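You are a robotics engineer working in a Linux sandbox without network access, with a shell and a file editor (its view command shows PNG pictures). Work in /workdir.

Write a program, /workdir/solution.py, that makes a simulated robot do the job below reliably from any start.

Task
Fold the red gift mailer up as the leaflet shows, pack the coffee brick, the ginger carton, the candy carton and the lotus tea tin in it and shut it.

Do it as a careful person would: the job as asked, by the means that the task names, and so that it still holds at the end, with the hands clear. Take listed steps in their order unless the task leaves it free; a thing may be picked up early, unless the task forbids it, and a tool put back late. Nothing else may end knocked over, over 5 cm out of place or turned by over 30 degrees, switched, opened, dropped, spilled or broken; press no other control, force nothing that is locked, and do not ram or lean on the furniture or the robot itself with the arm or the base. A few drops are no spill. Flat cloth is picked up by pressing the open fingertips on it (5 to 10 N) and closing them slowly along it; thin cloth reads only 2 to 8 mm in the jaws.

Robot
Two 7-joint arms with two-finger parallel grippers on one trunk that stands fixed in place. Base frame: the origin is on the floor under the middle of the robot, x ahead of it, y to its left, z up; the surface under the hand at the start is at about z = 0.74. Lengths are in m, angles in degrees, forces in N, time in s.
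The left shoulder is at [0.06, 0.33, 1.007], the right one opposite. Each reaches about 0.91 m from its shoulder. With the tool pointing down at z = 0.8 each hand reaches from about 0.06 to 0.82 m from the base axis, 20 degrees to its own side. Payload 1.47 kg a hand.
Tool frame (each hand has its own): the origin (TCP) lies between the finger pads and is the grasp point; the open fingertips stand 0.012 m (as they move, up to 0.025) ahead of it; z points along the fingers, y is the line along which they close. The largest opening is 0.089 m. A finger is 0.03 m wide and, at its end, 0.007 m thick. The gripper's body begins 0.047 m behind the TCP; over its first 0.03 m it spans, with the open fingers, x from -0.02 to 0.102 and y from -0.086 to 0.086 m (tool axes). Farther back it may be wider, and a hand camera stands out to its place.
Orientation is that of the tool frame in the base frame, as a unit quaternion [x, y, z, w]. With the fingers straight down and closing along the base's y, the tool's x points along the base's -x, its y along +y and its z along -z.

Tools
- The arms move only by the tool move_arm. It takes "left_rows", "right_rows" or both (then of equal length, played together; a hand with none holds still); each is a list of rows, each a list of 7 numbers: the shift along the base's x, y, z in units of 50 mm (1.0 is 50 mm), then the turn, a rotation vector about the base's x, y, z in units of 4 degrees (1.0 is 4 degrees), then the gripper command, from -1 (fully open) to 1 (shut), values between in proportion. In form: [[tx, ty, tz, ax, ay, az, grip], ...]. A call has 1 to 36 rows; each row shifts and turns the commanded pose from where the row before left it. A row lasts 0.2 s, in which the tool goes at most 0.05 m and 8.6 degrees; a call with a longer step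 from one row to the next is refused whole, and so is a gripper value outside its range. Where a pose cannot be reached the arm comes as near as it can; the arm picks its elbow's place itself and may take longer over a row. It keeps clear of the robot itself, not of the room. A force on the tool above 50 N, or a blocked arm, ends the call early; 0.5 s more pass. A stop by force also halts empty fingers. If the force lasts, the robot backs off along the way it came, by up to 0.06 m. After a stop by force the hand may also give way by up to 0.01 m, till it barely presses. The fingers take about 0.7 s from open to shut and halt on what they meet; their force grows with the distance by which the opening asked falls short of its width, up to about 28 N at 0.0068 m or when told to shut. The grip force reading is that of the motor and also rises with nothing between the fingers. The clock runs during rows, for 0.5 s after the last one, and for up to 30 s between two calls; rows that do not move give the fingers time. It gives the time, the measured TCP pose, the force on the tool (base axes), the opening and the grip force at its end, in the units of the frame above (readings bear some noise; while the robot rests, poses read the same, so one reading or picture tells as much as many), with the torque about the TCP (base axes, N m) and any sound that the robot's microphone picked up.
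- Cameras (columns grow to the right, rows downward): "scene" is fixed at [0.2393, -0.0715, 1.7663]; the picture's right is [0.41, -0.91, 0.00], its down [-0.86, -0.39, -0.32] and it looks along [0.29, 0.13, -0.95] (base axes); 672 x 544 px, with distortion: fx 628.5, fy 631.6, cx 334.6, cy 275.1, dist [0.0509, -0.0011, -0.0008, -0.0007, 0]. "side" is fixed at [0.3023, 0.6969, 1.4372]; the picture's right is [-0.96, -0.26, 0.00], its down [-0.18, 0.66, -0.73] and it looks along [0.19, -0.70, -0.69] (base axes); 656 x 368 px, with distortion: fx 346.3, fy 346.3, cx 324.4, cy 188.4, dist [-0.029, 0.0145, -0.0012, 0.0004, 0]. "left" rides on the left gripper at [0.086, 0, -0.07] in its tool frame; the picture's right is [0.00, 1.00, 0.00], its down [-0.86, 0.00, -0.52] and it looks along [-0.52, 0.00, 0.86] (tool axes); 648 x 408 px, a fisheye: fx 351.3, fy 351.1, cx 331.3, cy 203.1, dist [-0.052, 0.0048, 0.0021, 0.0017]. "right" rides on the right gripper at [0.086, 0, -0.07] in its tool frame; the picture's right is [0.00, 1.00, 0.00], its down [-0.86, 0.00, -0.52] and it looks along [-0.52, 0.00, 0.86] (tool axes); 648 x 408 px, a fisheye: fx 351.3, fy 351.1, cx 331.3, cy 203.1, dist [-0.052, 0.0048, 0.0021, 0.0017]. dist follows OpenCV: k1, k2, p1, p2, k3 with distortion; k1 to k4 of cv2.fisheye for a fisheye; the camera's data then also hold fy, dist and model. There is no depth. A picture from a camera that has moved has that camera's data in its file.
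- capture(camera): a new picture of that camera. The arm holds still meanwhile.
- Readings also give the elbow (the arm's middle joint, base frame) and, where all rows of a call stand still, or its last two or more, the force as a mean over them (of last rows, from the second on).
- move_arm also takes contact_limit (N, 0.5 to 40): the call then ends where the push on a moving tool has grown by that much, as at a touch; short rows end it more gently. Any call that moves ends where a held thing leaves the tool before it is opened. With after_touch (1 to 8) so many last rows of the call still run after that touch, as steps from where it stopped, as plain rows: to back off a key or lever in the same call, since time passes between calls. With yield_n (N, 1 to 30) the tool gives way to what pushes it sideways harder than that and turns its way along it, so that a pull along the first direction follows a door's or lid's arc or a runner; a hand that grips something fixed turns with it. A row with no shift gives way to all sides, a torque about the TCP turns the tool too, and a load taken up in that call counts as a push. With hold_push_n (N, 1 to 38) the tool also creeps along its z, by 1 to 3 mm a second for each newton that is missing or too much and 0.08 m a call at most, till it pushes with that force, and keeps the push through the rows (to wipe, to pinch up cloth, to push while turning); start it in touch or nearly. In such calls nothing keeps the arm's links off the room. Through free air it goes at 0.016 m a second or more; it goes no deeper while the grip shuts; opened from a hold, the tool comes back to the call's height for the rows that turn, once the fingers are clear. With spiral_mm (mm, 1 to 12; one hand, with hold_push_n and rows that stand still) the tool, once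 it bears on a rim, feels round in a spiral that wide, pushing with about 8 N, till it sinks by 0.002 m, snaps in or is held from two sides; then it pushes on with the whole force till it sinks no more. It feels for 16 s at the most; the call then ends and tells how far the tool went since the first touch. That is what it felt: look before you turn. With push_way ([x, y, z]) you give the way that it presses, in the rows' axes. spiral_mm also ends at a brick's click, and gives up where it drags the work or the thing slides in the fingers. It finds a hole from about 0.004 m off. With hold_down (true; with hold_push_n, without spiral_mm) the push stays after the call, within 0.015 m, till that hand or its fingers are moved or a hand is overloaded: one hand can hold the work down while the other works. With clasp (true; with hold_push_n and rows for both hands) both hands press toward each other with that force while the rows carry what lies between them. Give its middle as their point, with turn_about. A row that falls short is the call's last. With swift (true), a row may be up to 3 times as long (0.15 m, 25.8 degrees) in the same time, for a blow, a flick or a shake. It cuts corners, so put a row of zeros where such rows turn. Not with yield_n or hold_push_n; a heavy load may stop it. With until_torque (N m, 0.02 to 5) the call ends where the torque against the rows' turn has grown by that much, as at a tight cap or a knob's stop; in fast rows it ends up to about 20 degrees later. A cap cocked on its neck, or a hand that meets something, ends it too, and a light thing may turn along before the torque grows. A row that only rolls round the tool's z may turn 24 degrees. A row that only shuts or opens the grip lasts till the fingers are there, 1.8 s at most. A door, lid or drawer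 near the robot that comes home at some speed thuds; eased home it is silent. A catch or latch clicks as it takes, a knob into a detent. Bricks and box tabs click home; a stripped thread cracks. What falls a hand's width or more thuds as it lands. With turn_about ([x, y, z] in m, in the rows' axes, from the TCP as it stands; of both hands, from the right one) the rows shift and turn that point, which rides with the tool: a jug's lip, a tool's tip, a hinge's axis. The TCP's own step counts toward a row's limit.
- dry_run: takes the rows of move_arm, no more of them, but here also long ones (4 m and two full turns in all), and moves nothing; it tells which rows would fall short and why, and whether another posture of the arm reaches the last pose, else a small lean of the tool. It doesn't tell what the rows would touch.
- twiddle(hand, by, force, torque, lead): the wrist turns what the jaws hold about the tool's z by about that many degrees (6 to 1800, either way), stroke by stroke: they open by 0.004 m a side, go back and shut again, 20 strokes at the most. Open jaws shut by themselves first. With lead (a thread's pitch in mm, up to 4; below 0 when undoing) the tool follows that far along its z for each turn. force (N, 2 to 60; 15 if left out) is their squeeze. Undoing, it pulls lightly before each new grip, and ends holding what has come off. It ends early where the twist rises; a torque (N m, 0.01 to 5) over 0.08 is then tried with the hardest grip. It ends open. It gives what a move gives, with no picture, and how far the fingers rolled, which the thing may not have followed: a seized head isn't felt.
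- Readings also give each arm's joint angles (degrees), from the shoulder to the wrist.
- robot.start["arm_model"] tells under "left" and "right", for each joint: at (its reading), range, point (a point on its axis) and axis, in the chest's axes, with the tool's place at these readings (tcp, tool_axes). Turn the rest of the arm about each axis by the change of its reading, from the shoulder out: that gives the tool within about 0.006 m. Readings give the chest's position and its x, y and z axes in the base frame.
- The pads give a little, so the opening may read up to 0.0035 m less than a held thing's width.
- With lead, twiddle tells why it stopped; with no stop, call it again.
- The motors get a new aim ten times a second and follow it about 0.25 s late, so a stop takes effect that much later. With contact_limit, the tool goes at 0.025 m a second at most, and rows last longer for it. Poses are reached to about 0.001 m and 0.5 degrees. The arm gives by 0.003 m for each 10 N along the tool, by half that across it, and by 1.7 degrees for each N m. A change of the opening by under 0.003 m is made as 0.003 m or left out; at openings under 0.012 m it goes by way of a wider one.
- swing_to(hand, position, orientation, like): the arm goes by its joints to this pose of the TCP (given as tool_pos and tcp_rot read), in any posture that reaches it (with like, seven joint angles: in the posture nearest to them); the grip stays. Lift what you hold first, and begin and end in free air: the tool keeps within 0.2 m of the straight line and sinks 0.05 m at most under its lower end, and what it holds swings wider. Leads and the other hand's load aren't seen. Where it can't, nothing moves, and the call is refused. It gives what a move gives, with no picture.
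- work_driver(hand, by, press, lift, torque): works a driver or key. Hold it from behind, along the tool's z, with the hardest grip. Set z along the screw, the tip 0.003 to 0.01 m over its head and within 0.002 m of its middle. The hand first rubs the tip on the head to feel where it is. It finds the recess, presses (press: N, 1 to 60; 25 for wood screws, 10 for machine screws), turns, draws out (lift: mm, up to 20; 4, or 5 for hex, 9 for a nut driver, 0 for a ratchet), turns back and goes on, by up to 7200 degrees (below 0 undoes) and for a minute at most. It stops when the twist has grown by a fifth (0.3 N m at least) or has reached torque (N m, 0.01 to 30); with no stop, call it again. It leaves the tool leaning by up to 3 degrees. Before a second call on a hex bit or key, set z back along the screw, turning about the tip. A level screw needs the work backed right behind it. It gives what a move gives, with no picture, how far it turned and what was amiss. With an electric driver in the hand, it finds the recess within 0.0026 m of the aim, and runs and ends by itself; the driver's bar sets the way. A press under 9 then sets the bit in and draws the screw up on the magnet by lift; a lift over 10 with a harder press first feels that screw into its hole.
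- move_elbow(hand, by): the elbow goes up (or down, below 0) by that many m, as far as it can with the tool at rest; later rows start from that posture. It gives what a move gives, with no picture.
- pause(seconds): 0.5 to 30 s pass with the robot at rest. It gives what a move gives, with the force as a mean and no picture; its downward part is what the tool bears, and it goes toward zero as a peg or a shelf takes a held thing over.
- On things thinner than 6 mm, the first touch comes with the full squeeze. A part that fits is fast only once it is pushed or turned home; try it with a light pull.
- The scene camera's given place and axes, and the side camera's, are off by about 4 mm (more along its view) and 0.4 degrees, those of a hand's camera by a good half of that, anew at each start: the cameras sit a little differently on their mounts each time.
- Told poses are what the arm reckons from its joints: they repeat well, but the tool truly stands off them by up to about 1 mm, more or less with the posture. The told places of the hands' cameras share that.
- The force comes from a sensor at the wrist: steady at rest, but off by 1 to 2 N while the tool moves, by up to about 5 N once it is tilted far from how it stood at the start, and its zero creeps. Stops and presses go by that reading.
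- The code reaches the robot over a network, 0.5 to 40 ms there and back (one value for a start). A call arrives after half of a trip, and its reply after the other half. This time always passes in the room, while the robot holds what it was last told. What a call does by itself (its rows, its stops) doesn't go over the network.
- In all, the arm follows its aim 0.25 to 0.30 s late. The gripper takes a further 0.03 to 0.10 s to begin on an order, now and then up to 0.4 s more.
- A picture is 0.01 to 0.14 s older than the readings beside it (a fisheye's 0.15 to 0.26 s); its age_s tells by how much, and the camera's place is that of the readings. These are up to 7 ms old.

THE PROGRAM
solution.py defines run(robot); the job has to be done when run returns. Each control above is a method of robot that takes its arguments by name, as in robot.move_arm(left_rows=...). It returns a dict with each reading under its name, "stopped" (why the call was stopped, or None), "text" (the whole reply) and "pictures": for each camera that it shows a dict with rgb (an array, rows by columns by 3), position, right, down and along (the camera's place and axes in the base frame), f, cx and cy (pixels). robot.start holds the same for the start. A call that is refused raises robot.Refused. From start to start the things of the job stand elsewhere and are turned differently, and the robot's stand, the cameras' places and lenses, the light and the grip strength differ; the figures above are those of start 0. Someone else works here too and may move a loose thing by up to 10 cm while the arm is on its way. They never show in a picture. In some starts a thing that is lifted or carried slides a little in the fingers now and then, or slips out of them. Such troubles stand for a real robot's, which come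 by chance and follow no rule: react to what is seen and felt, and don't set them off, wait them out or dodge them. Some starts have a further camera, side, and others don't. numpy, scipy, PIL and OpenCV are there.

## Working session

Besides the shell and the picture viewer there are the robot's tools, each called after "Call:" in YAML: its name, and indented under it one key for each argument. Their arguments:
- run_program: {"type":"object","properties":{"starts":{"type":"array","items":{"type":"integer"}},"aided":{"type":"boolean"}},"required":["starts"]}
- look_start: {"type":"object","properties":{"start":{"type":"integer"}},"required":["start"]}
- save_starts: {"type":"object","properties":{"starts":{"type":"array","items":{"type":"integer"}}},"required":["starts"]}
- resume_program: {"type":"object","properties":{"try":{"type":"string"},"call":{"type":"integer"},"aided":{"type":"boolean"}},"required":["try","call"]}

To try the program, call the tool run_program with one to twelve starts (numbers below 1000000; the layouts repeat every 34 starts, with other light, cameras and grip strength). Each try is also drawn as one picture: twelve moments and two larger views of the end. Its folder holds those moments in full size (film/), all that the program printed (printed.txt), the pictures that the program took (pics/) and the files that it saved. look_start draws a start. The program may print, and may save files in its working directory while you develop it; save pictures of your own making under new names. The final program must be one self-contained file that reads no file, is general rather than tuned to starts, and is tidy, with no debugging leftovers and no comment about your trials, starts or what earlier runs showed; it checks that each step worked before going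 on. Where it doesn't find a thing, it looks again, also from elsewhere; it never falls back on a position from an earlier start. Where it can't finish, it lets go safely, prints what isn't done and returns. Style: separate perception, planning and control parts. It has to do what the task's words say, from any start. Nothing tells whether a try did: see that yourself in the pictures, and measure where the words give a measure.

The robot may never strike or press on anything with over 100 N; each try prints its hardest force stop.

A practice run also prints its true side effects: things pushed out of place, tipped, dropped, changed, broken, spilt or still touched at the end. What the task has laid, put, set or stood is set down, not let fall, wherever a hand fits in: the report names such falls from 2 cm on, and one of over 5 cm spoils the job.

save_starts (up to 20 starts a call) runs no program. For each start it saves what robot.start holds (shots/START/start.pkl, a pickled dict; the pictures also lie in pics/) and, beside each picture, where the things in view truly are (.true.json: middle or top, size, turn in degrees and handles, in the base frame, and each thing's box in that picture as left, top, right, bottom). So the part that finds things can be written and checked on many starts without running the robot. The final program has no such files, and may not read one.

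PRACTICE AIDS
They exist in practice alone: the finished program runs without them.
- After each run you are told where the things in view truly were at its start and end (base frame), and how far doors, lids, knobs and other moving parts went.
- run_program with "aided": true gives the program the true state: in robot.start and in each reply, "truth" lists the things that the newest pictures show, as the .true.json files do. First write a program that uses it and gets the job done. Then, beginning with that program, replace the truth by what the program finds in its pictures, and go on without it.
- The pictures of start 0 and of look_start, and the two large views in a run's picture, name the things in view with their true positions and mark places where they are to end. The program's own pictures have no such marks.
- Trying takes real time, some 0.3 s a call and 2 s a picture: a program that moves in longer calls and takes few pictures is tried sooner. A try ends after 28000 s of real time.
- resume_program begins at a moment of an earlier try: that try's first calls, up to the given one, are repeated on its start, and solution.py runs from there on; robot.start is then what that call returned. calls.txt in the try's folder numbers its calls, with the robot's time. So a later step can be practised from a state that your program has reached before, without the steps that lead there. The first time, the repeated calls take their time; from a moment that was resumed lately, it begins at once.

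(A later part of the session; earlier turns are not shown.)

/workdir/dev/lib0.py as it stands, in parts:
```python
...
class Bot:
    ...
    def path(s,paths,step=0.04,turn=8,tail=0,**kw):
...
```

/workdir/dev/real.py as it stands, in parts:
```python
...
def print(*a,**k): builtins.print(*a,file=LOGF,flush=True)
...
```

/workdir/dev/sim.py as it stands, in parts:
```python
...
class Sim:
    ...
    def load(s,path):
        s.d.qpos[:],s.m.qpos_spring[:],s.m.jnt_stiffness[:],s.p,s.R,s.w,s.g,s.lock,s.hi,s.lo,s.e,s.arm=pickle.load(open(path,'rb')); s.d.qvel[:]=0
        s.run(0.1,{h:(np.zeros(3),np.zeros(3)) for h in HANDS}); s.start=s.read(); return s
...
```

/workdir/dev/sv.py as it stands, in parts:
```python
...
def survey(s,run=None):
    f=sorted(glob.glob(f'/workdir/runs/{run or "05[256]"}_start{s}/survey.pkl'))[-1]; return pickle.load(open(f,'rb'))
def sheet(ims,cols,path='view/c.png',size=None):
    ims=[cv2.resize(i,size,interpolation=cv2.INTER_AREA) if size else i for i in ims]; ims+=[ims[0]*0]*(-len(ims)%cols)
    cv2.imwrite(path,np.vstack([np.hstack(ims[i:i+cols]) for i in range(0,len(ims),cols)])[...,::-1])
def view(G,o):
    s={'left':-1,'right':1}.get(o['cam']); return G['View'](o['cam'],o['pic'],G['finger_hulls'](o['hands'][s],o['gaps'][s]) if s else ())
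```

```bash
cd /workdir; cat src/f_fold.py
```

```text
# ======================================================================================
# Planning: folding the tray
# ======================================================================================

SET_TIME = 6.0
HANGING = on_table(430, 0, -90)


def before(box, side):
    """A hand's place for looking at the mailer from the front."""
    return box @ tool((side * 220, -90, 230), leaning(side * 22), -Y)


def beside(box, side):
    """A hand's place for looking down on the mailer from its side."""
    return box @ tool((side * 230, -10, 260), leaning(side * 40), -side * X)


def ear_pinch(side):
    return tool((side * (EAR_X + 13), -89, MID), -side * X, -Y, CARD)


def wall_pinch(side, wide):
    """A grip on the flat front wall from its free edge; a wide one leans away from the other hand."""
    if wide:
        return tool((side * 58, -91, MID), (-side * sin(24), cos(24), 0), -side * X, CARD)
    return tool((side * 28, -91, MID), Y, -side * X, CARD)


def wing_pinch(side):
    return tool((side * 112, 200, MID), (-side * cos(12), -sin(12), 0), Y, CARD)


def on_front(box, side, angle, wide=False):
    return box @ folded("front", {"front": angle}) @ wall_pinch(side, wide)


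def lift_ear(arms, box, side):
    """Catch a front ear's edge with one pad and bend the ear up, while the other hand holds the blank down."""
    def pad(x, z, lean=4.0):
        return box @ tool((side * x, -86, z), leaning(side * lean), -Y, 60, (0, -side * 30)), 60

    def holder(z):
        return box @ tool((-side * 45, -86, z), leaning(-side * 20), -Y, 0, (0, side * 4.4)), 0

    other = -side
    arms.move({other: [holder(40)], side: [pad(162, 40)]})
    arms.move({other: [holder(5)], side: [pad(162, 2)]}, pace=12, settle=1)
    arms.press(other, 16)
    free, x, z = arms.force(side), 162.0, 2.0
    while (arms.force(side) - free)[2] < 0.6 and z > -3:
        z -= 0.8
        arms.go(side, pad(x, z), settle=2)
    while side * (arms.force(side) - free) @ box[:3, 0] < 5.5:
        x -= 1.5
        if x < 140:
            raise Trouble("the pad missed the ear's edge")
        arms.go(side, pad(x, z), settle=2)
    edge = apply(inverse(box) @ arms.pose(side), (0, -side * 30, finger_reach(60))) * (side, 1, 1)
    load = edge[0] - x
    arms.go(side, *(pad(edge[0] - EAR_LENGTH * (1 - cos(a)) - load * cos(a),
                        z + (edge[2] - z) * min(1, a / 10) + (EAR_LENGTH - load) * sin(a), 4 + a / 4)
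                    for a in steps(0, 42, 2)), settle=1)
    arms.go(side, pad(165, 36, 14), pace=12)


def pinch_ear(arms, box, side):
    def ramp(x, z):
        return box @ tool((side * x, -86, z), leaning(side * 35), -Y, 40, (0, -side * 20)), 40

    grip = box @ folded(("front ear", side), {("front ear", side): 55}) @ ear_pinch(side)
    arms.go(side, ramp(165, 12))
    arms.go(side, ramp(163, 5), ramp(118, 5), (grip, 14), pace=7)
    arms.grip({side: 0})


def raise_front(arms, box, near, side):
    def on_ear(angle):
        return box @ folded(("front ear", side), {("front ear", side): 55, "front": angle}) @ ear_pinch(side)

    other = -side
    arms.lift_off(other)
    arms.go(other, (backed(on_front(box, other, 80), 110), 30))
    arms.go(side, *map(on_ear, steps(0, 64, 5)))
    note("wall up")
    arms.go(other, backed(on_front(box, other, 64), 50), on_front(box, other, 64), pace=20)
    arms.grip({other: 0})
    note("handover")
    arms.grip({side: 30})
    arms.go(side, on_ear(64) @ shift(x=55, z=-20))

    def flatten(x, y, z=18):
        return box @ tool((side * x, y, z), leaning(side * 10), -Y, 0, (15, 0)), 0

    arms.move({other: [on_front(box, other, a) for a in (72, 80, 88)], side: [flatten(160, 0, 90), flatten(145, -15, 50), flatten(145, -15)]})
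    arms.go(side, flatten(147, -60), flatten(145, -82), pace=14)
    note("ear flat")
    arms.go(side, flatten(147, -50), flatten(200, -30, 110))
    arms.go(other, on_front(near, other, 88), pace=20)
    arms.go(other, *(on_front(near, other, a) for a in steps(88, 140, 6)))
    arms.wait(SET_TIME)
    note("front over")
    arms.go(other, *(on_front(near, other, a) for a in steps(140, 84, 8)))


def raise_back(arms, eyes, start, goal, side):
    """Let the blank hang by its front wall, take a wing and fold the back wall while setting it down at the goal."""
    def on_wing(where, angle, lead):
        return where @ folded("lid", {"back": angle, "lid": lead}) @ wing_pinch(side)

    other, box, height, held = -side, HANGING, 210, 60
    ready = box @ tool((side * 230, 150, 290), leaning(side * 40), Y)
    arms.go(side, ready @ turn(Z, side * -170), ready @ turn(Z, side * -85), ready)
    lifting = ((start, 3, 70), (start, 20, held), (start, 90, held), (box, height, held))
    arms.move({other: [on_front(raised(where, lift), other, angle) for where, lift, angle in lifting],
               side: [(ready, 60)]}, settle=2)
    slope = eyes.find_slope(eyes.look(*SIDES, scene=True), box, height, held)
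    grip = on_wing(tipped(box, height, slope), 0, -2)
    arms.go(side, raised(backed(grip, 110), 60), backed(grip, 60))
    arms.go(side, grip, pace=20)
    note("at wing")
    arms.grip({side: 0})
    paths = {side: [], other: []}
    for angle in steps(0, 100, 5):
        share = min(1.0, (1 - cos(angle)) / 0.5)
        where = blend(box, goal, share)
        lift = np.interp(angle, (0, 15, 65), (height, height - 30, 0))
        paths[other].append(on_front(raised(where, lift), other, np.interp(angle, (0, 40, 80, 100), (held, 98, 98, 76))))
        paths[side].append(on_wing(tipped(where, lift + 1, slope * max(0, 1 - angle / 35)), angle, min(angle / 2, 8)))
    arms.move(paths)
    note("back up")


def set_back(arms, box, side):
    """Bend the back wall well past upright so that it stays up; the lid is bent back out of the way."""
    def on_wing(angle, slope):
        return box @ folded("lid", {"back": angle, "lid": slope - angle}) @ wing_pinch(side)

    other = -side
    arms.go(side, on_wing(106, 115), on_wing(112, 122))
    arms.grip({other: 24})
    clear = backed(on_front(box, other, 76), 50)
    arms.go(other, clear, *(shift(*box[:3, :3] @ (other * x, -30, z)) @ clear for x, z in ((30, 0), (130, 20))))
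    arms.go(side, *(on_wing(a, np.interp(a, (112, 122, 146), (122, 130, 108))) for a in steps(112, 146, 4)))
    arms.wait(SET_TIME)
    note("back over",['scene','side'])
    arms.go(side, *(on_wing(a, np.interp(a, (110, 146), (84, 108))) for a in steps(146, 110, 8)))
    arms.grip({side: 60})
    arms.go(side, backed(on_wing(100, 78), 70))
    note("released",['scene','side'])


HELD = 88.0


def take_front(arms, box, side):
    """Pinch the standing front wall from above."""
    grip = on_front(box, side, HELD - 4, True)
    arms.go(side, (backed(grip, 55), 45))
    arms.go(side, grip, pace=25)
    arms.grip({side: 0})
    arms.go(side, on_front(box, side, HELD, True))


def leave(arms, side, gap=30):
    arms.grip({side: gap})
    arms.go(side, backed(arms.aim[side], 65))


def fold_ears(arms, box, side):
    """Sweep a fingertip round the two ears of one side while the other hand holds the front wall."""
    def back(angle):
        z = np.interp(angle, (-25, 50, 140), (20, 34, 26))
        tip = apply(folded(("back ear", side), {"back": 80, ("back ear", side): angle}), (side * 146, 81, 0))
        return box @ tool((tip[0], tip[1], z), leaning(side * 48), -Y, 0, (np.interp(angle, (60, 110), (15, -15)), 0)), 0

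    def front(angle, z=20):
        tip = apply(folded(("front ear", side), {"front": HELD, ("front ear", side): angle}), (side * 146, -80, 0))
        return box @ tool((tip[0], tip[1], z), leaning(side * 12), -Y, 0, (np.interp(angle, (60, 110), (-15, 15)), side * 7)), 0

    def outside(waypoint, x, z):
        return shift(*box[:3, :3] @ (side * x, 0, z)) @ waypoint[0], 0

    arms.go(side, outside(back(-25), 70, 70), outside(back(-25), 10, 10), back(-25))
    arms.go(side, *map(back, steps(-25, 158, 10)))
    arms.wait(3)
    note("back ear",['side','scene'])
    arms.go(side, *map(back, steps(158, 60, 20)), outside(back(60), 60, 60), outside(front(-35), 30, 70), front(-35))
    arms.go(side, *map(front, steps(-35, 158, 10)))
    arms.wait(3)
    note("front ear")
    arms.go(side, *map(front, steps(158, 70, 20)), front(70, 90))
    note("ears",['side','scene'])


def take_back(arms, box, side, angle, goal):
    """Pinch a back ear and draw the back wall up by it."""
    grip = box @ tool((side * (EAR_X + 1), 33, 30), -Z, -Y, CARD)
    arms.go(side, (raised(grip, 60), 40), settle=1)
    arms.go(side, grip, pace=25)
    arms.grip({side: 0})
    crease = apply(box, (0, WALL_Y, MID))
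    arms.go(side, *(turn(box[:3, 0], (goal - angle) * share, crease) @ grip for share in (0.5, 1)), pace=5, settle=1)


def take_ears(arms, box, side):
    """Pinch both ears of one side together."""
    grip = box @ tool((side * EAR_X, 0, 21), -Z, -Y, CARD)
    arms.go(side, (raised(grip, 65), 40), settle=1)
    arms.go(side, grip, pace=25, settle=1)
    arms.grip({side: 12})
    arms.grip({side: 0})


def square_walls(arms, eyes, side):
    """Push the pinched ears down, which draws the front and back walls upright."""
    angles = eyes.mailer.angles
    for _ in range(4):
        lacking = min(87.5 - (angles["front"] + angles["back"]) / 2, 90 - max(angles["front"], angles["back"]))
        if lacking < 1.5:
            break
        arms.go(side, raised(arms.aim[side], -0.9 * lacking - 1), pace=4, settle=1)
        note("pushed")
        expected = {wall: angles[wall] + 0.8 * lacking for wall in ("front", "back")}
        angles = eyes.find_mailer(eyes.look(*SIDES, scene=True), {"front": 4, "back": 4, "lid": 3}, expected).angles
    arms.relax(side)
    note("relaxed", ["side", "scene"])


def roll_side(arms, box, side):
    """Raise a side wall, roll it over the ears and squeeze it until its tabs click into the floor."""
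    def finger(x, z, lean, gap=0.0, y=-12.0):
        """The finger nearer the mailer's middle, placed by the back of its tip."""
        return box @ tool((side * x, y, z), leaning(side * lean), -Y, gap, (0, side * (gap / 2 + 7))), gap

    def under(angle):
        return finger(SIDE_X + 102 * cos(angle), 102 * sin(angle), np.interp(angle, (20, 90), (50, 15)))

    def over(angle):
        lean, gap = np.interp(angle, (0, 70), (15, 0)), np.interp(angle, (10, 70), (0, 56))
        return finger(SIDE_X - 4 - 43 * sin(angle), 62 + 43 * cos(angle), lean, gap, -5)

    def straddle(inner, outer, z):
        return box @ tool((side * (inner + outer) / 2, -5, z), -Z, -Y, outer - inner), outer - inner

    def tilted(angle):
        return box @ turn(Y, -side * angle, -side * SIDE_X * X) @ inverse(box) @ holding

    other = -side
    holding = arms.aim[other]
    arms.move({other: [tilted(3), tilted(9)], side: [finger(260, 90, 35), finger(255, 25, 50)]})
    arms.go(side, finger(245, 16, 50), finger(208, 16, 50), pace=20)
    note("under")
    arms.move({other: [tilted(a) for a in (6, 3, 1, 0)], side: [under(a) for a in (16, 24, 30, 36)]})
    arms.go(side, *map(under, steps(36, 90, 8)), *map(over, steps(0, 90, 10)))
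    note("over")
    arms.go(side, straddle(63, 119, 52), straddle(65, 109, 48), straddle(68, 108, 36), straddle(73, 108, 20), straddle(76, 108, 6), pace=8)
    note("down")
    arms.go(side, *(straddle(*place) for place in ((80, 106, 6), (84, 105.5, 6), (88, 105, 7), (92, 105, 8))), settle=1)
    note("nearly")
    arms.go(side, straddle(100, 100, 8), settle=3)
    note("squeezed")
    arms.go(side, straddle(86, 114, 8), settle=1)
    arms.go(side, straddle(86, 114, 78))
    note("rolled")


def seat_side(arms, box, side):
    """Press on a rolled wall's top until its tabs are home."""
    def tip(z):
        return box @ tool((side * 99, -5, z), -Z, -Y), 0

    arms.go(side, tip(78), tip(70), settle=2)
    free, z = arms.force(side), 62
    while (arms.force(side) - free)[2] < 22 and z > 44:
        z -= 3
        arms.go(side, tip(z), pace=4, settle=1)
    note("seated %d" % z)
    arms.go(side, tip(78))


def take_side(arms, box, side):
    """Pinch a finished side wall from above."""
    def grip(z):
        return box @ tool((side * 100, -5, z), -Z, -Y, 9)

    arms.go(side, (grip(78), 30), settle=1)
    arms.go(side, grip(32), pace=25)
    arms.grip({side: 0})


def fold_tray(arms, eyes):
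    box = eyes.mailer.box
    arms.stand({LEFT: FACING @ tool((-200, 420, 200), -Z, -Y)}, ELBOW_WIDE)
    arms.stand({RIGHT: FACING @ tool((200, 420, 200), -Z, -Y)})
    lift_ear(arms, box, RIGHT)
    note("ear lifted")
    pinch_ear(arms, box, RIGHT)
    note("ear pinched")
    near = min(box, TRAY, key=lambda place: place[0, 3])
    raise_front(arms, box, near, RIGHT)
    raise_back(arms, eyes, near, TRAY, RIGHT)
    set_back(arms, TRAY, RIGHT)
    arms.go(RIGHT, raised(arms.aim[RIGHT], 40))
    arms.stand({LEFT: beside(TRAY, LEFT), RIGHT: before(TRAY, RIGHT)})
    eyes.mailer = Mailer(TRAY @ shift(y=-12), {"front": 77, "back": 75, "lid": -10})
    box = eyes.find_mailer(eyes.look(*SIDES, scene=True), {"front": 8, "back": 8, "lid": 10, ("front ear", RIGHT): 10}).box
    take_front(arms, box, LEFT)
    fold_ears(arms, box, RIGHT)
    arms.stand({RIGHT: beside(box, RIGHT)})
    take_front(arms, box, RIGHT)
    leave(arms, LEFT)
    fold_ears(arms, box, LEFT)
    leave(arms, RIGHT)
    arms.stand({LEFT: beside(box, LEFT), RIGHT: before(box, RIGHT)})
    ears = {(ear, side): 86 for ear in ("front ear", "back ear") for side in SIDES}
    walls = {"front": 6, "back": 6, "lid": 5}
    note("ears done", ["side", "scene"])
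    mailer = eyes.find_mailer(eyes.look(*SIDES, scene=True), {**walls, **dict.fromkeys(ears, 4)}, {"front": 80, "back": 68, **ears})
    take_back(arms, mailer.box, RIGHT, mailer.angles["back"], mailer.angles["front"] + 1)
    note("back taken", ["side", "scene"])
    box = eyes.find_mailer(eyes.look(*SIDES, scene=True), walls, {"back": mailer.angles["front"]}).box
    take_ears(arms, box, LEFT)
    note("ears pinched", ["side", "scene"])
    leave(arms, RIGHT)
    arms.stand({RIGHT: beside(box, RIGHT)})
    square_walls(arms, eyes, LEFT)
    box = eyes.mailer.box
    roll_side(arms, box, RIGHT)
    seat_side(arms, box, RIGHT)
    take_side(arms, box, RIGHT)
    leave(arms, LEFT)
    roll_side(arms, box, LEFT)
    seat_side(arms, box, LEFT)
    leave(arms, RIGHT)
    arms.stand({side: before(box, side) for side in SIDES})
    walls = {(panel, side): 90 for panel in ("outer", "strip", "inner", "front ear", "back ear") for side in SIDES}
    eyes.find_mailer(eyes.look(*SIDES, scene=True), {"lid": 8}, {"front": 89, "back": 89, **walls})
    note("tray", ["side", "scene"])
```

```bash
cd /workdir; cat dev/mk.sh dev/real.py dev/sv.py dev/log.py; ls dev runs | head -150
```

```text
#!/bin/sh
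cd /workdir; cat src/[a-z]*.py dev/real.py > solution.py; printf 'def main(arms):\n' >> solution.py; sed 's/^/    /' >> solution.py; python -m py_compile solution.py


import builtins,pickle
LOGF=open('log.txt','w')
def print(*a,**k): builtins.print(*a,file=LOGF,flush=True)
def keep(tag):
    pickle.dump(dict(mounts=eyes.mounts,box=eyes.mailer.box,angles=eyes.mailer.angles,goods=eyes.goods,table=vars(eyes.table),asked=ARMS.asked,aim=ARMS.aim),open(tag+'.pkl','wb')); print('KEPT',tag,ARMS.reading['time'])
def restore(path):
    d=pickle.load(open('/workdir/runs/'+path+'.pkl','rb')); eyes.mounts=d['mounts']; eyes.mailer=Mailer(d['box'],d['angles']); eyes.goods=d['goods']; eyes.table=Table.__new__(Table); vars(eyes.table).update(d['table']); ARMS.asked=d['asked']; ARMS.aim=d['aim']
np.set_printoptions(precision=1,suppress=True,linewidth=200)
SH={'front wall':'F','back wall':'B','lid':'L','tuck flap':'T','right outer wall':'Ro','right wall top':'Rt','right inner wall':'Ri','left outer wall':'Lo','left wall top':'Lt','left inner wall':'Li','right front ear':'rf','left front ear':'lf','right back ear':'rb','left back ear':'lb','right lid wing':'rw','left lid wing':'lw'}
CAMS=['side']
def truth(cams=None):
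    T={}
    for c in cams or CAMS:
        for t in ROBOT.capture(camera=c).get('truth',[]): T[t['name']]=t
    return T
def note(tag,cams=None):
    T=truth(cams); LAST.update(T); m=T.get('red gift mailer'); r=ARMS.reading
    print(f'[{tag}] t',r['time'],(m['centre'],m['yaw'],m['tilt']) if m else None,' '.join(f"{v}={T['red gift mailer '+k]['now']:.0f}" for k,v in SH.items() if 'red gift mailer '+k in T and abs(T['red gift mailer '+k]['now'])>1.5))
    print('    ',' | '.join(f"{NAME[s][0]} F{ARMS.force(s)} w{ARMS.gap(s):.1f} "+' '.join('%.0f'%a for a in r[NAME[s]+'_joint angles']) for s in SIDES))
    return T
def tb():
    for c in('scene','side','left','right'):
        t=truth([c]).get('red gift mailer')
        if t: return on_table(t['centre'][0]*1e3,t['centre'][1]*1e3,t['yaw'])
def tg(name):
    for c in('scene','side','left','right'):
        t=truth([c]).get(name)
        if t: return on_table(t['centre'][0]*1e3,t['centre'][1]*1e3,t['yaw'])
LAST={}
KEY={'front':'front wall','back':'back wall','lid':'lid','tuck':'tuck flap'}
def tname(p): return 'red gift mailer '+(KEY[p] if p in KEY else NAME[p[1]]+' '+{'outer':'outer wall','inner':'inner wall','strip':'wall top','wing':'lid wing'}.get(p[0],p[0]))
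def report(tag,what,fit,extra=()):
    if isinstance(what,Mailer):
        t=LAST.get('red gift mailer'); f=what.figures()
        e=np.array([f[0]-t['centre'][0]*1e3,f[1]-t['centre'][1]*1e3,wrap(f[2]-t['yaw'])]) if t else None
        ang=' '.join('%s=%.0f(%s)'%(SH[tname(p)[16:]],what.angles[p],'%.0f'%LAST[tname(p)]['now'] if tname(p) in LAST else '?') for p in dict(extra))
        print('   see',tag,f,'err',e,ang,'n',fit.support,'%.2f'%fit.share)
    else:
        t=LAST.get(tag); f=np.array([*what[:2,3],yaw_of(what)])
        e=np.array([f[0]-t['centre'][0]*1e3,f[1]-t['centre'][1]*1e3,0 if 'tin' in tag else wrap(f[2]-t['yaw'],180)]) if t else None
        print('   see',tag,f,'err',e,'n',fit.support,'%.2f'%fit.share,'like %.2f'%extra)
class Spy:
    def __init__(s,r): s.r=r; s.start=r.start; s.Refused=r.Refused
    def __getattr__(s,k):
        f=getattr(s.r,k)
        def g(**kw):
            r=f(**kw); t=r.get('text','')
            LAST.update({t['name']:t for t in r.get('truth') or []}) if k=='capture' else LAST.clear()
            if k!='capture':
                odd=[l for l in t.split('\n') if l and not l.startswith(('time','left_','right_','chest','truth','truly')) and 'joints allow' not in l]
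                if odd: print('   >>',r.get('time'),' / '.join(odd)[:330])
            return r
        return g
_ca=Arms._check_arrival
def _check(self,sides,settled=False):
    for s in sides:
        d=self.pose(s)[:3,3]-self.aim[s][:3,3]; f=np.linalg.norm(self.force(s))
        if np.linalg.norm(d)>2+0.6*f: print('   miss',NAME[s],self.reading['time'],d,'F %.1f'%f,[l for l in self.reading['text'].split('\n') if 'allow' in l or 'short' in l])
    _ca(self,sides,settled)
Arms._check_arrival=_check
def run(robot):
    global ROBOT,ARMS,eyes
    ROBOT=Spy(robot); ARMS=Arms(ROBOT); eyes=Eyes(ROBOT,ARMS)
    try: main(ARMS)
    except Trouble as e: print('TROUBLE',e); builtins.print('TROUBLE',e); note('trouble')
    finally:
        if RECORD: dump()
REC=[]
_look=Eyes.look
def _rec(self,*sides,scene=False):
    V=_look(self,*sides,scene=scene)
    if RECORD:
        for v in V: REC.append(dict(cam=v.camera,pic=v.lens,hands={s:self.arms.pose(s) for s in SIDES},gaps={s:self.arms.gap(s) for s in SIDES},truth=dict(LAST),t=self.arms.reading['time']))
    return V
Eyes.look=_rec; RECORD=True
def dump(name='survey.pkl'):
    import pickle; pickle.dump(REC,open(name,'wb'))
import pickle,glob,numpy as np,cv2
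def survey(s,run=None):
    f=sorted(glob.glob(f'/workdir/runs/{run or "05[256]"}_start{s}/survey.pkl'))[-1]; return pickle.load(open(f,'rb'))
def sheet(ims,cols,path='view/c.png',size=None):
    ims=[cv2.resize(i,size,interpolation=cv2.INTER_AREA) if size else i for i in ims]; ims+=[ims[0]*0]*(-len(ims)%cols)
    cv2.imwrite(path,np.vstack([np.hstack(ims[i:i+cols]) for i in range(0,len(ims),cols)])[...,::-1])
def view(G,o):
    s={'left':-1,'right':1}.get(o['cam']); return G['View'](o['cam'],o['pic'],G['finger_hulls'](o['hands'][s],o['gaps'][s]) if s else ())
import sys,re,glob
# log.py run start [from-regex] [to-regex] ; env J=1 shows joints
import os
f=(glob.glob(f'runs/{sys.argv[1]}_*start{sys.argv[2]}/log.txt')+glob.glob(f'runs/{sys.argv[1]}_*start{sys.argv[2]}/printed.txt'))[0]; L=open(f).read().split('\n')
on=len(sys.argv)<4; out=[]
for l in L:
    if not on and re.search(sys.argv[3],l): on=True
    if not on: continue
    if l.startswith('     l F'):
        if not os.environ.get('J'): l=re.sub(r'( -?\d+){7}( \||$)',' ',l)
        out[-1]+=' ::'+re.sub(r' +',' ',l)
    elif 'the force on the tool changed by' in l: pass
    else:
        l=re.sub(r'\["(left|right) joints allow.*','',l); l=re.sub(r'\(\[(.*?), (.*?), (.*?)\], (.*?), (.*?)\)',lambda m:'(%.0f %.0f %.0f %s/%s)'%(float(m[1])*1e3,float(m[2])*1e3,float(m[3])*1e3-741,m[4],m[5]),l); out.append(re.sub(r' +',' ',l)[:200])
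    if len(sys.argv)>4 and re.search(sys.argv[4],l): break
print('\n'.join(out))
dev:
arm.py
blank.npy
clear.py
crop.py
e1.py
e2.py
e3.py
e4.py
e5.py
geo.py
go.py
ikfit.py
j1.py
j2.py
j3.py
j4.py
j5.py
j6.py
j7.py
j8.py
j9.py
jl.sh
jsim.py
k1.py
k2.py
k3.py
k4.py
k5.py
kin.py
lib0.py
log.py
m1.py
m2.py
mk.sh
mock.py
post.py
real.py
sgo.py
sim.py
summ.py
sv.py
t1.py
vv.py

runs:
003_start0
004_start0
005_start0
006_start0
007_start0
008_start0
009_start0
010_start0
011_start0
012_start0
013_start0
014_start0
015_start0
016_start16
017_start16
018_start0
019_start0
020_start0
021_start0
022_start0
023_start0
024_start0
025_start0
026_start0
027_start0
028_start0
029_start0
030_start0
031_start0
032_start0
033_start0
034_start0
035_start0
036_start0
037_start0
038_start0
039_start0
040_start0
041_start0
042_start0
043_start0
044_start0
045_start0
046_start0
047_start0
048_start0
049_start0
050_start0
051_start0
052_start12
052_start15
052_start16
052_start17
052_start19
052_start2
052_start21
052_start22
052_start25
052_start3
052_start31
052_start33
053_start12
053_start17
053_start21
053_start3
053_start30
053_start7
054_start12
054_start17
054_start21
054_start3
054_start30
054_start7
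055_start34
055_start35
055_start38
055_start39
055_start40
055_start41
055_start42
055_start43
055_start44
055_start45
055_start47
056_start12
056_start17
056_start3
056_start30
056_start48
056_start7
057_start17
058_start17
059_start17
060_start17
```

```bash
cd /workdir; cat dev/kin.py; python dev/log.py 056 12 | head -60; ls runs/05[256]*/survey.pkl | wc -l
```

```text
"""Kinematic stand-in: integrates rows, logs hand poses."""
import sys,glob; sys.path.insert(0,'/workdir/dev')
import numpy as np
exec(''.join(open(f).read() for f in sorted(glob.glob('/workdir/src/[a-z]*.py'))))
def note(*a,**k): LOG.append(a[0])
LOG=[]
class Fake:
    def __init__(s):
        s.P={h:tool((420,y,1050),-Z,-X) for h,y in(('left',250),('right',-250))}; s.w={h:88.8 for h in s.P}; s.n=0; s.t=0; s.start=s.read()
    def read(s):
        r={'stopped':None,'time':s.t,'text':''}
        for h,p in s.P.items(): r.update({h+'_tool_pos':p[:3,3]/1e3,h+'_tcp_rot':Rotation.from_matrix(p[:3,:3]).as_quat(),h+'_grip_width':s.w[h]/1e3,h+'_wrist_force':[0,0,0]})
        return r
    def move_arm(s,**k):
        hs=[h for h in s.P if h+'_rows' in k]
        for i in range(len(k[hs[0]+'_rows'])):
            for h in hs:
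                r=np.array(k[h+'_rows'][i]); s.P[h]=s.P[h].copy(); s.P[h][:3,3]+=r[:3]*50; s.P[h][:3,:3]=Rotation.from_rotvec(np.radians(r[3:6]*4)).as_matrix()@s.P[h][:3,:3]; s.w[h]=(1-r[6])*44.4
            LOG.append({h:(s.P[h],s.w[h]) for h in s.P}); s.t+=.2
        s.t+=.5; return s.read()
    def pause(s,seconds): s.t+=seconds+.5; return s.read()
    def swing_to(s,hand,position,orientation,like):
        p=shift(*np.multiply(position,1e3)); p[:3,:3]=Rotation.from_quat(orientation).as_matrix(); s.P[hand]=p; s.t+=3; return s.read()
def hull(w):
    t=finger_reach(w); B=[(-15,15,w/2,w/2+7,t-37,t),(-8,8,w/2,w/2+13,t-40,t-9),(-14,14,w/2,w/2+17,t-53,t-38),(-14,14,0,w/2+32,t-67,t-52),(-7,7,0,np.interp(w,[0,44.5,89],[53,73,87]),-72,-40),(-23,29,0,52,-60,-47),(-37,37,0,45,-150,-100),(-55,-30,0,20,-122,-82),(70,103,0,16,-97,-63),(-45,45,0,45,-300,-150)]
    return np.array([(x,s*y,z) for x0,x1,y0,y1,z0,z1 in B for x in(x0,x1) for y in(y0,y1) for z in(z0,z1) for s in(-1,1)])
 see blank [459.9 -70.8 -56.6] err [-0.1 0.2 -0.6] n 1408 1.00
 see coffee brick [492.8 304.9 22.5] err [ 0.8 -0.1 -0.5] n 229 0.91 like 0.98
 see ginger carton [365.3 209.7 21.6] err [ 1.3 0.7 -0.4] n 167 0.83 like 0.92
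 see candy carton [ 982.6 -100.7 -32.2] err [685.6 284.3 80.8] n 4 1.00 like 1.00
 see lotus tea tin [ 498.6 -375.5 0. ] err [-0.4 1.5 0. ] n 190 0.83 like 0.97
goal [420. 0.]
 see coffee brick [492.2 306.7 23.1] err [0.2 1.7 0.1] n 42 0.93 like 0.91
[gripped coffee brick] t 31.9 (460 -71 0 -56.0/0)  :: l F[-0.1 -0.3 0.6] w48.1 r F[-0.1 -0.1 0.1] w88.8 
set down at [-0.5 -0.9 -0. ] [-0.7 0.2 0.6]
 see ginger carton [364.3 209.9 23.3] err [0.3 0.9 1.3] n 34 0.83 like 0.96
[gripped ginger carton] t 48.1 (460 -71 0 -56.0/0)  :: l F[-0.1 -0.2 0.3] w43.7 r F[-0.4 0.1 0.2] w88.8 
set down at [0.7 0.3 1.1] [-0.2 0.3 0.3]
 see lotus tea tin [ 499.6 -377.7 -0. ] err [ 0.6 -0.7 0. ] n 31 0.76 like 0.63
[gripped lotus tea tin] t 64.2 (460 -71 0 -56.0/0)  :: l F[-0.1 -0.2 -0.1] w68.0 r F[-0.2 -0.2 0.4] w49.6 
set down at [ 0.6 -1.2 0.4] [-0.6 0. 0.7]
 see mailer [459.8 -70.4 -56.6] err [-0.2 0.6 -0.6] n 515 0.99
[pressing] t 85.7 (460 -71 0 -56.0/0)  :: l F[-1.5 1.5 6.1] w0.0 r F[-2.6 -2.2 6.3] w0.0 
[drawn] t 88.6 (431 -27 1 -57.0/0)  :: l F[ 1.7 -1.2 4.4] w0.0 r F[ 1.2 -2.4 6.1] w0.0 
 see mailer [430.7 -25.1 -57.1] err [ 0.7 0.9 -0.1] n 530 0.97
[pressing] t 97.7 (430 -26 0 -57.0/0)  :: l F[-0.9 1.3 5.2] w0.0 r F[-1.7 -1.2 5.5] w0.0 
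[drawn] t 100.7 (420 -6 0 -85.0/0)  :: l F[-2.6 1.8 6.4] w0.0 r F[ 2.6 -0.7 6. ] w0.0 
 see mailer [420. -4.8 -85.3] err [ 1. 1.2 -0.3] n 532 0.98
[pressing] t 108.7 (419 -6 1 -85.0/0)  :: l F[-1.7 1.6 6.7] w0.0 r F[-1.9 -1.8 6.7] w0.0 
[drawn] t 111.6 (420 -2 1 -89.0/0)  :: l F[-3.5 0.6 7.1] w0.0 r F[ 1.6 -0.6 4. ] w0.0 
 see mailer [420.8 -0.9 -89.5] err [ 0.8 1.1 -0.5] n 543 0.98
 see blank [420.3 -1. -89.4] err [ 0.3 1. -0.4] n 1419 1.00
 see coffee brick [574.5 302.4 89.5] err [-0.5 -0.6 -0.5] n 211 0.83 like 0.98
 see ginger carton [390.5 304.2 91. ] err [0.5 0.2 2. ] n 144 0.81 like 1.00
 see candy carton [ 981.7 -104.2 0. ] err [684.7 280.8 -67. ] n 2 0.67 like 1.00
 see lotus tea tin [ 495.8 -417. 0. ] err [-0.2 2. 0. ] n 166 0.81 like 0.90
[ear lifted] t 157.0 (420 -2 1 -89.0/0) rf=16 :: l F[-0.8 4.7 16.9] w0.0 r F[-0.5 0. 0.3] w60.1 
[ear pinched] t 162.3 (420 -2 1 -89.0/0) rf=55 :: l F[-1.2 3.8 16.9] w0.0 r F[ 0. -0.9 0.5] w3.2 
[wall up] t 169.4 (420 -1 0 -89.0/0) F=64 rf=54 :: l F[-0.2 -0.3 0.2] w30.0 r F[-0.7 -0.2 2.7] w3.2 
[handover] t 172.7 (421 -1 1 -89.0/0) F=64 rf=54 :: l F[ 0.1 -0.7 0.5] w3.2 r F[0. 1.2 1.4] w3.2 
[ear flat] t 179.7 (421 -3 1 -89.0/0) F=87 rf=-29 :: l F[-0.5 0.1 1. ] w2.7 r F[0.5 0. 0.8] w0.0 
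[front over] t 190.9 (422 -2 0 -89.0/0) F=139 rf=-9 lf=-7 :: l F[ 0.2 -0.2 2.7] w3.2 r F[-0.5 0.1 0.3] w0.0 
 see slope [-16.2 -1.3 1.1 -1.1 -1. 0.3 -0.2] 340 0.9686609686609686 17
[at wing] t 205.7 (426 -1 193 -90.0/17) F=43 rf=-3 :: l F[ 0.3 -0.4 -0.4] w2.7 r F[0.2 1.2 1. ] w60.1 
[back up] t 212.3 (498 -3 1 -91.0/0) F=77 B=92 L=17 :: l F[-4.3 2.6 9.3] w3.2 r F[ 2.9 -0.1 2.2] w3.2 
[back over] t 225.5 (494 0 1 -88.0/0) L=-27 rf=-3 rb=-4 rw=2 :: l F[ 0.1 -0.3 0.1] w23.9 r F[-3.5 -1.1 15.1] w3.2 
[released] t 230.6 (485 -2 0 -89.0/0) F=77 :: l F[ 0. -0.2 0.2] w23.9 r F[-0.2 1.6 1. ] w60.5 
 see mailer [485.1 -1.2 -89.1] err [ 0.1 0.8 -0.1] F=76(?) B=76(?) L=-7(?) rf=1(-3) n 427 0.92
[back ear] t 252.2 (486 -1 1 -89.0/1) F=87 B=68 rf=-3 rb=152 :: l F[ 0.3 -0.1 0.3] w2.7 r F[-0.4 0.6 0.6] w0.0 
[front ear] t 263.7 (485 -1 1 -89.0/1) F=88 B=68 rf=156 rb=86 :: l F[-0.8 -0.6 0.5] w3.2 r F[0. 0.1 0.3] w0.0 
[ears] t 265.7 (485 -1 1 -89.0/1) F=87 rf=89 rb=86 :: l F[-0.1 -0.5 0.1] w2.7 r F[-0.8 0.3 0.1] w0.0 
[back ear] t 288.8 (486 -1 1 -89.0/1) F=87 B=69 rf=89 rb=86 lb=153 :: l F[-0.8 -0.6 0.3] w0.0 r F[-0. 0.4 0.6] w2.7 
[front ear] t 300.3 (485 -1 1 -89.0/1) F=87 B=69 rf=89 lf=158 rb=86 lb=87 :: l F[ 0.3 -0.5 0.3] w0.0 r F[-0.7 0.6 0.3] w3.2 
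[ears] t 302.2 (485 -1 1 -89.0/1) F=87 rf=89 lf=90 rb=86 lb=87 :: l F[ 0.2 0. -0.1] w0.0 r F[-0.1 1. 0. ] w2.7 
[ears done] t 309.6 (485 -1 0 -89.0/0) rf=89 lf=90 rb=86 lb=87 :: l F[-0.5 -0.6 -0.1] w0.0 r F[-0.2 0.4 0.2] w30.0 
 see mailer [485.1 -0.4 -89.4] err [ 0.1 0.6 -0.4] F=81(?) B=69(?) L=-9(?) lf=86(90) rf=86(89) lb=87(87) rb=86(86) n 486 0.97
[back taken] t 316.0 (486 -1 1 -90.0/0) F=81 B=82 L=-8 rf=89 rb=90 :: l F[-0.4 -0.5 0.1] w0.0 r F[-0.5 0.3 0.1] w2.7 
 see mailer [486.7 -0.6 -89.8] err [0.7 0.4 0.2] F=81(81) B=83(82) L=-9(-8) n 338 0.96
[ears pinched] t 323.4 (487 0 1 -90.0/0) rf=89 lf=90 rb=89 lb=90 :: l F[-0.3 -0.3 -0. ] w3.2 r F[-0.5 0.2 -0.1] w2.7 
[pushed] t 331.0 (487 -1 0 -90.0/0) F=81 B=82 L=-8 rf=89 lf=92 lb=92 :: l F[-3.1 0.8 10.5] w3.2 r F[-0.2 1.1 0.3] w30.0 
 see mailer [487.3 -0. -90.1] err [ 0.3 1. -0.1] F=81(81) B=82(82) L=-9(-8) n 326 0.87
[pushed] t 332.4 (488 -1 0 -90.0/0) F=87 B=88 L=-8 rf=89 lf=91 lb=91 :: l F[-2.2 1. 9.1] w3.2 r F[-0.3 1.1 0.2] w30.0 
 see mailer [487.8 -0.8 -90. ] err [-0.2 0.2 0. ] F=88(87) B=89(88) L=-10(-8) n 400 0.91
[relaxed] t 333.7 (488 -2 1 -90.0/0) F=88 B=88 L=-8 rf=89 lf=90 lb=90 :: l F[-0.7 -0.2 0.1] w3.2 r F[-0.2 1.1 0.3] w30.0 
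[under] t 338.0 (488 0 15 -90.0/8) F=88 Lo=8 lf=90 lb=90 :: l F[ 0. -0.8 -0.3] w2.7 r F[0. 1.4 0.3] w0.0 
[over] t 343.2 (489 -1 0 -89.0/0) Ro=90 Rt=79 Ri=12 rf=90 lf=90 rb=90 lb=90 :: l F[-1. 0.1 0.8] w3.2 r F[-0.6 0.4 1.9] w56.1 
29
```

```bash
cd /workdir; cat > dev/g1.py <<'EOF'
import sys; sys.path.insert(0,'dev')
from kin import *
import sv
R=sv.survey(12,'056')
G=globals()
V=[sv.view(G,o) for o in R[:7]]
print([o['cam'] for o in R[:7]], R[0]['truth'].get('candy carton'))
sv.sheet([cv2.resize(o['pic']['rgb'],(648,408)) for o in R[:7]],3,size=(520,328))
EOF
python dev/g1.py
```

```text
['left', 'right', 'scene', 'left', 'right', 'left', 'right'] {'name': 'candy carton', 'centre': [0.297, -0.385, 0.751], 'size': [0.074, 0.04, 0.022], 'yaw': -113.0, 'tilt': 0, 'foot_top_z': [0.74, 0.762]}
```

View /workdir/view/c.png

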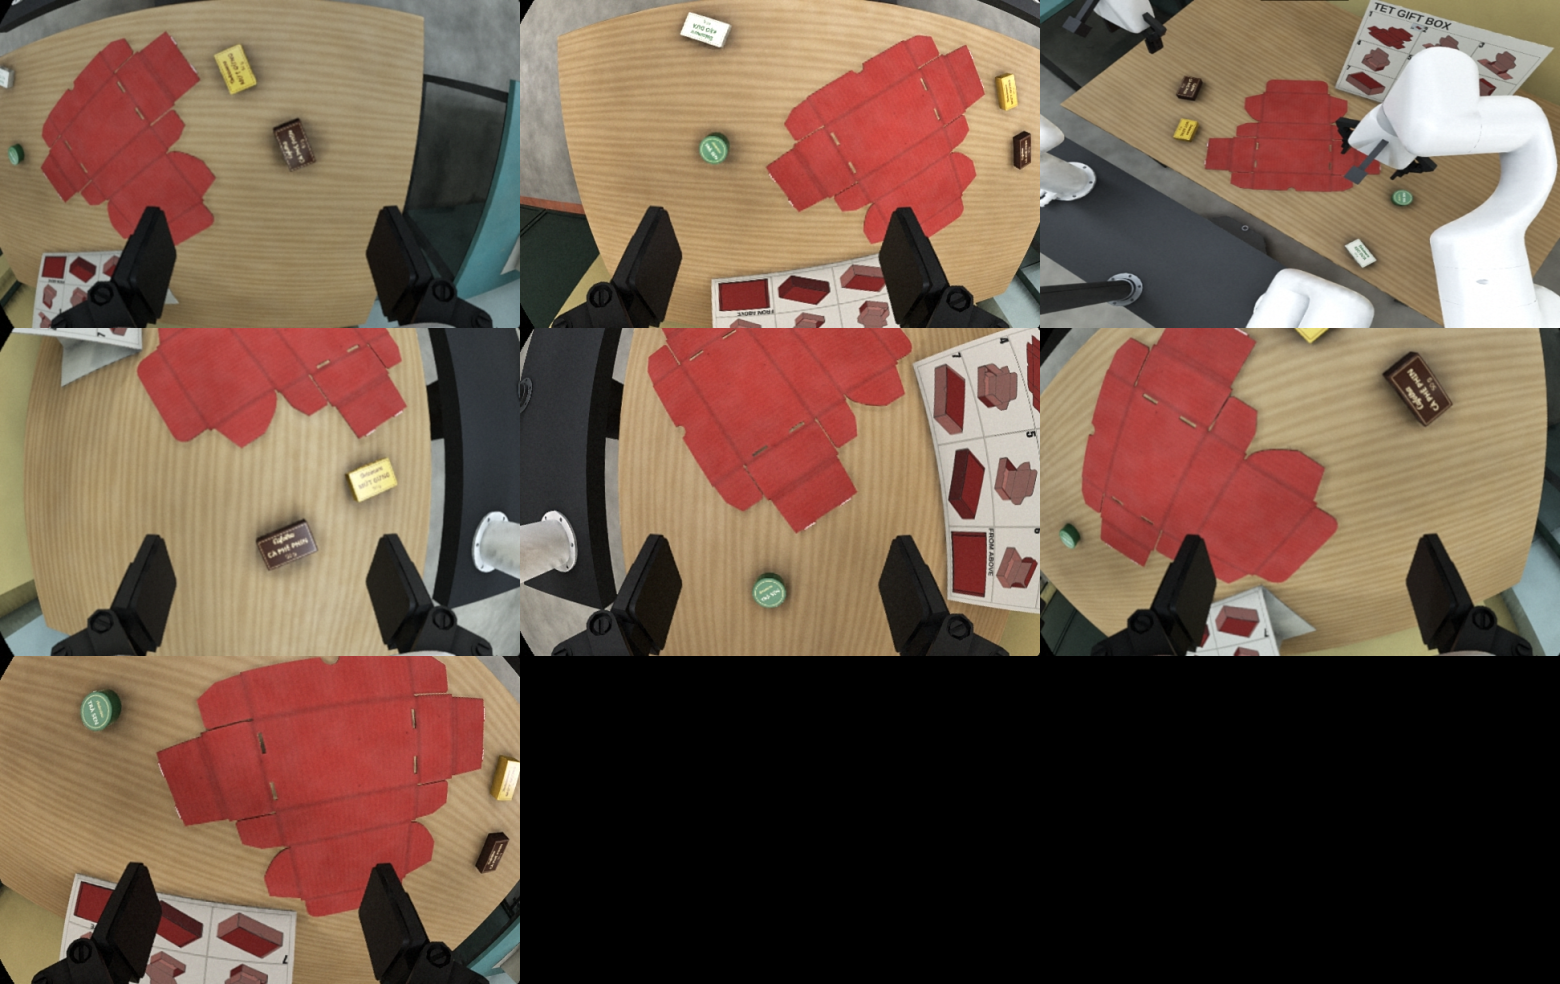

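```bash
cd /workdir; grep -h '>>' runs/056_start3/log.txt runs/056_start48/log.txt runs/060_start17/log.txt | grep -v 'force on the tool changed' | cut -c1-260 | head -60; python - <<'EOF'
import pickle
R=pickle.load(open('/workdir/runs/056_start3/survey.pkl','rb'))
print(len(R)); print(' '.join('%s@%.0f'%(o['cam'][0],o['t']) for o in R)); print(R[0]['pic'].keys())
EOF
```

```text
86
l@16 r@16 s@16 l@19 r@19 l@23 r@23 l@28 l@42 l@63 r@63 s@63 l@75 r@75 s@75 l@87 r@87 s@87 l@101 r@101 s@101 l@113 r@113 s@113 l@126 r@126 s@126 l@136 r@136 s@136 l@141 r@141 s@141 l@144 r@144 l@148 r@148 l@220 r@220 s@220 l@255 r@255 s@255 l@328 r@328 s@328 l@334 r@334 s@334 l@349 r@349 s@349 l@351 r@351 s@351 l@412 r@412 s@412 l@418 r@425 s@425 r@441 r@453 r@459 r@469 r@476 l@484 s@484 l@501 r@509 s@509 r@526 r@537 r@544 l@552 s@552 r@556 r@563 l@571 s@571 l@588 r@588 s@588 l@683 r@683 s@683
dict_keys(['position', 'right', 'down', 'along', 'f', 'cx', 'cy', 'fy', 'dist', 'model', 'age_s', 'rgb'])grep: runs/056_start3/log.txt: No such file or directory
grep: runs/056_start48/log.txt: No such file or directory
```

```bash
cd /workdir; grep -h '>>' runs/056_start3/printed.txt runs/056_start48/printed.txt runs/060_start17/log.txt | grep -v 'force on the tool changed' | cut -c1-260 | head -60; ls runs/056_start3; tail -5 runs/056_start3/calls.txt | cut -c1-200
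```

```text
   >> 372.9 heard: click, click
   >> 401.8 heard: click, click
   >> 448.6 stopped in row 9 (right hand): the held thing left the tool; the commanded pose is now the measured one
   >> 465.6 stopped in row 5 (right hand): the held thing left the tool; the commanded pose is now the measured one
   >> 533.7 stopped in row 12 (right hand): the held thing left the tool; the commanded pose is now the measured one
   >> 553.1 stopped in row 4 (right hand): the held thing left the tool; the commanded pose is now the measured one
   >> 665.7 stopped in row 3 (right hand): the held thing left the tool; the commanded pose is now the measured one
   >> 365.5 heard: click, click
   >> 395.2 heard: click, click
   >> 593.7 stopped in row 3 (right hand): the held thing left the tool; the commanded pose is now the measured one
calls.txt
film
film.png
pics
printed.txt
solution.py
survey.pkl
572 682.6 s capture
573 682.6 s capture
574 682.7 s capture
575 682.9 s capture
576 683.0 s capture
```

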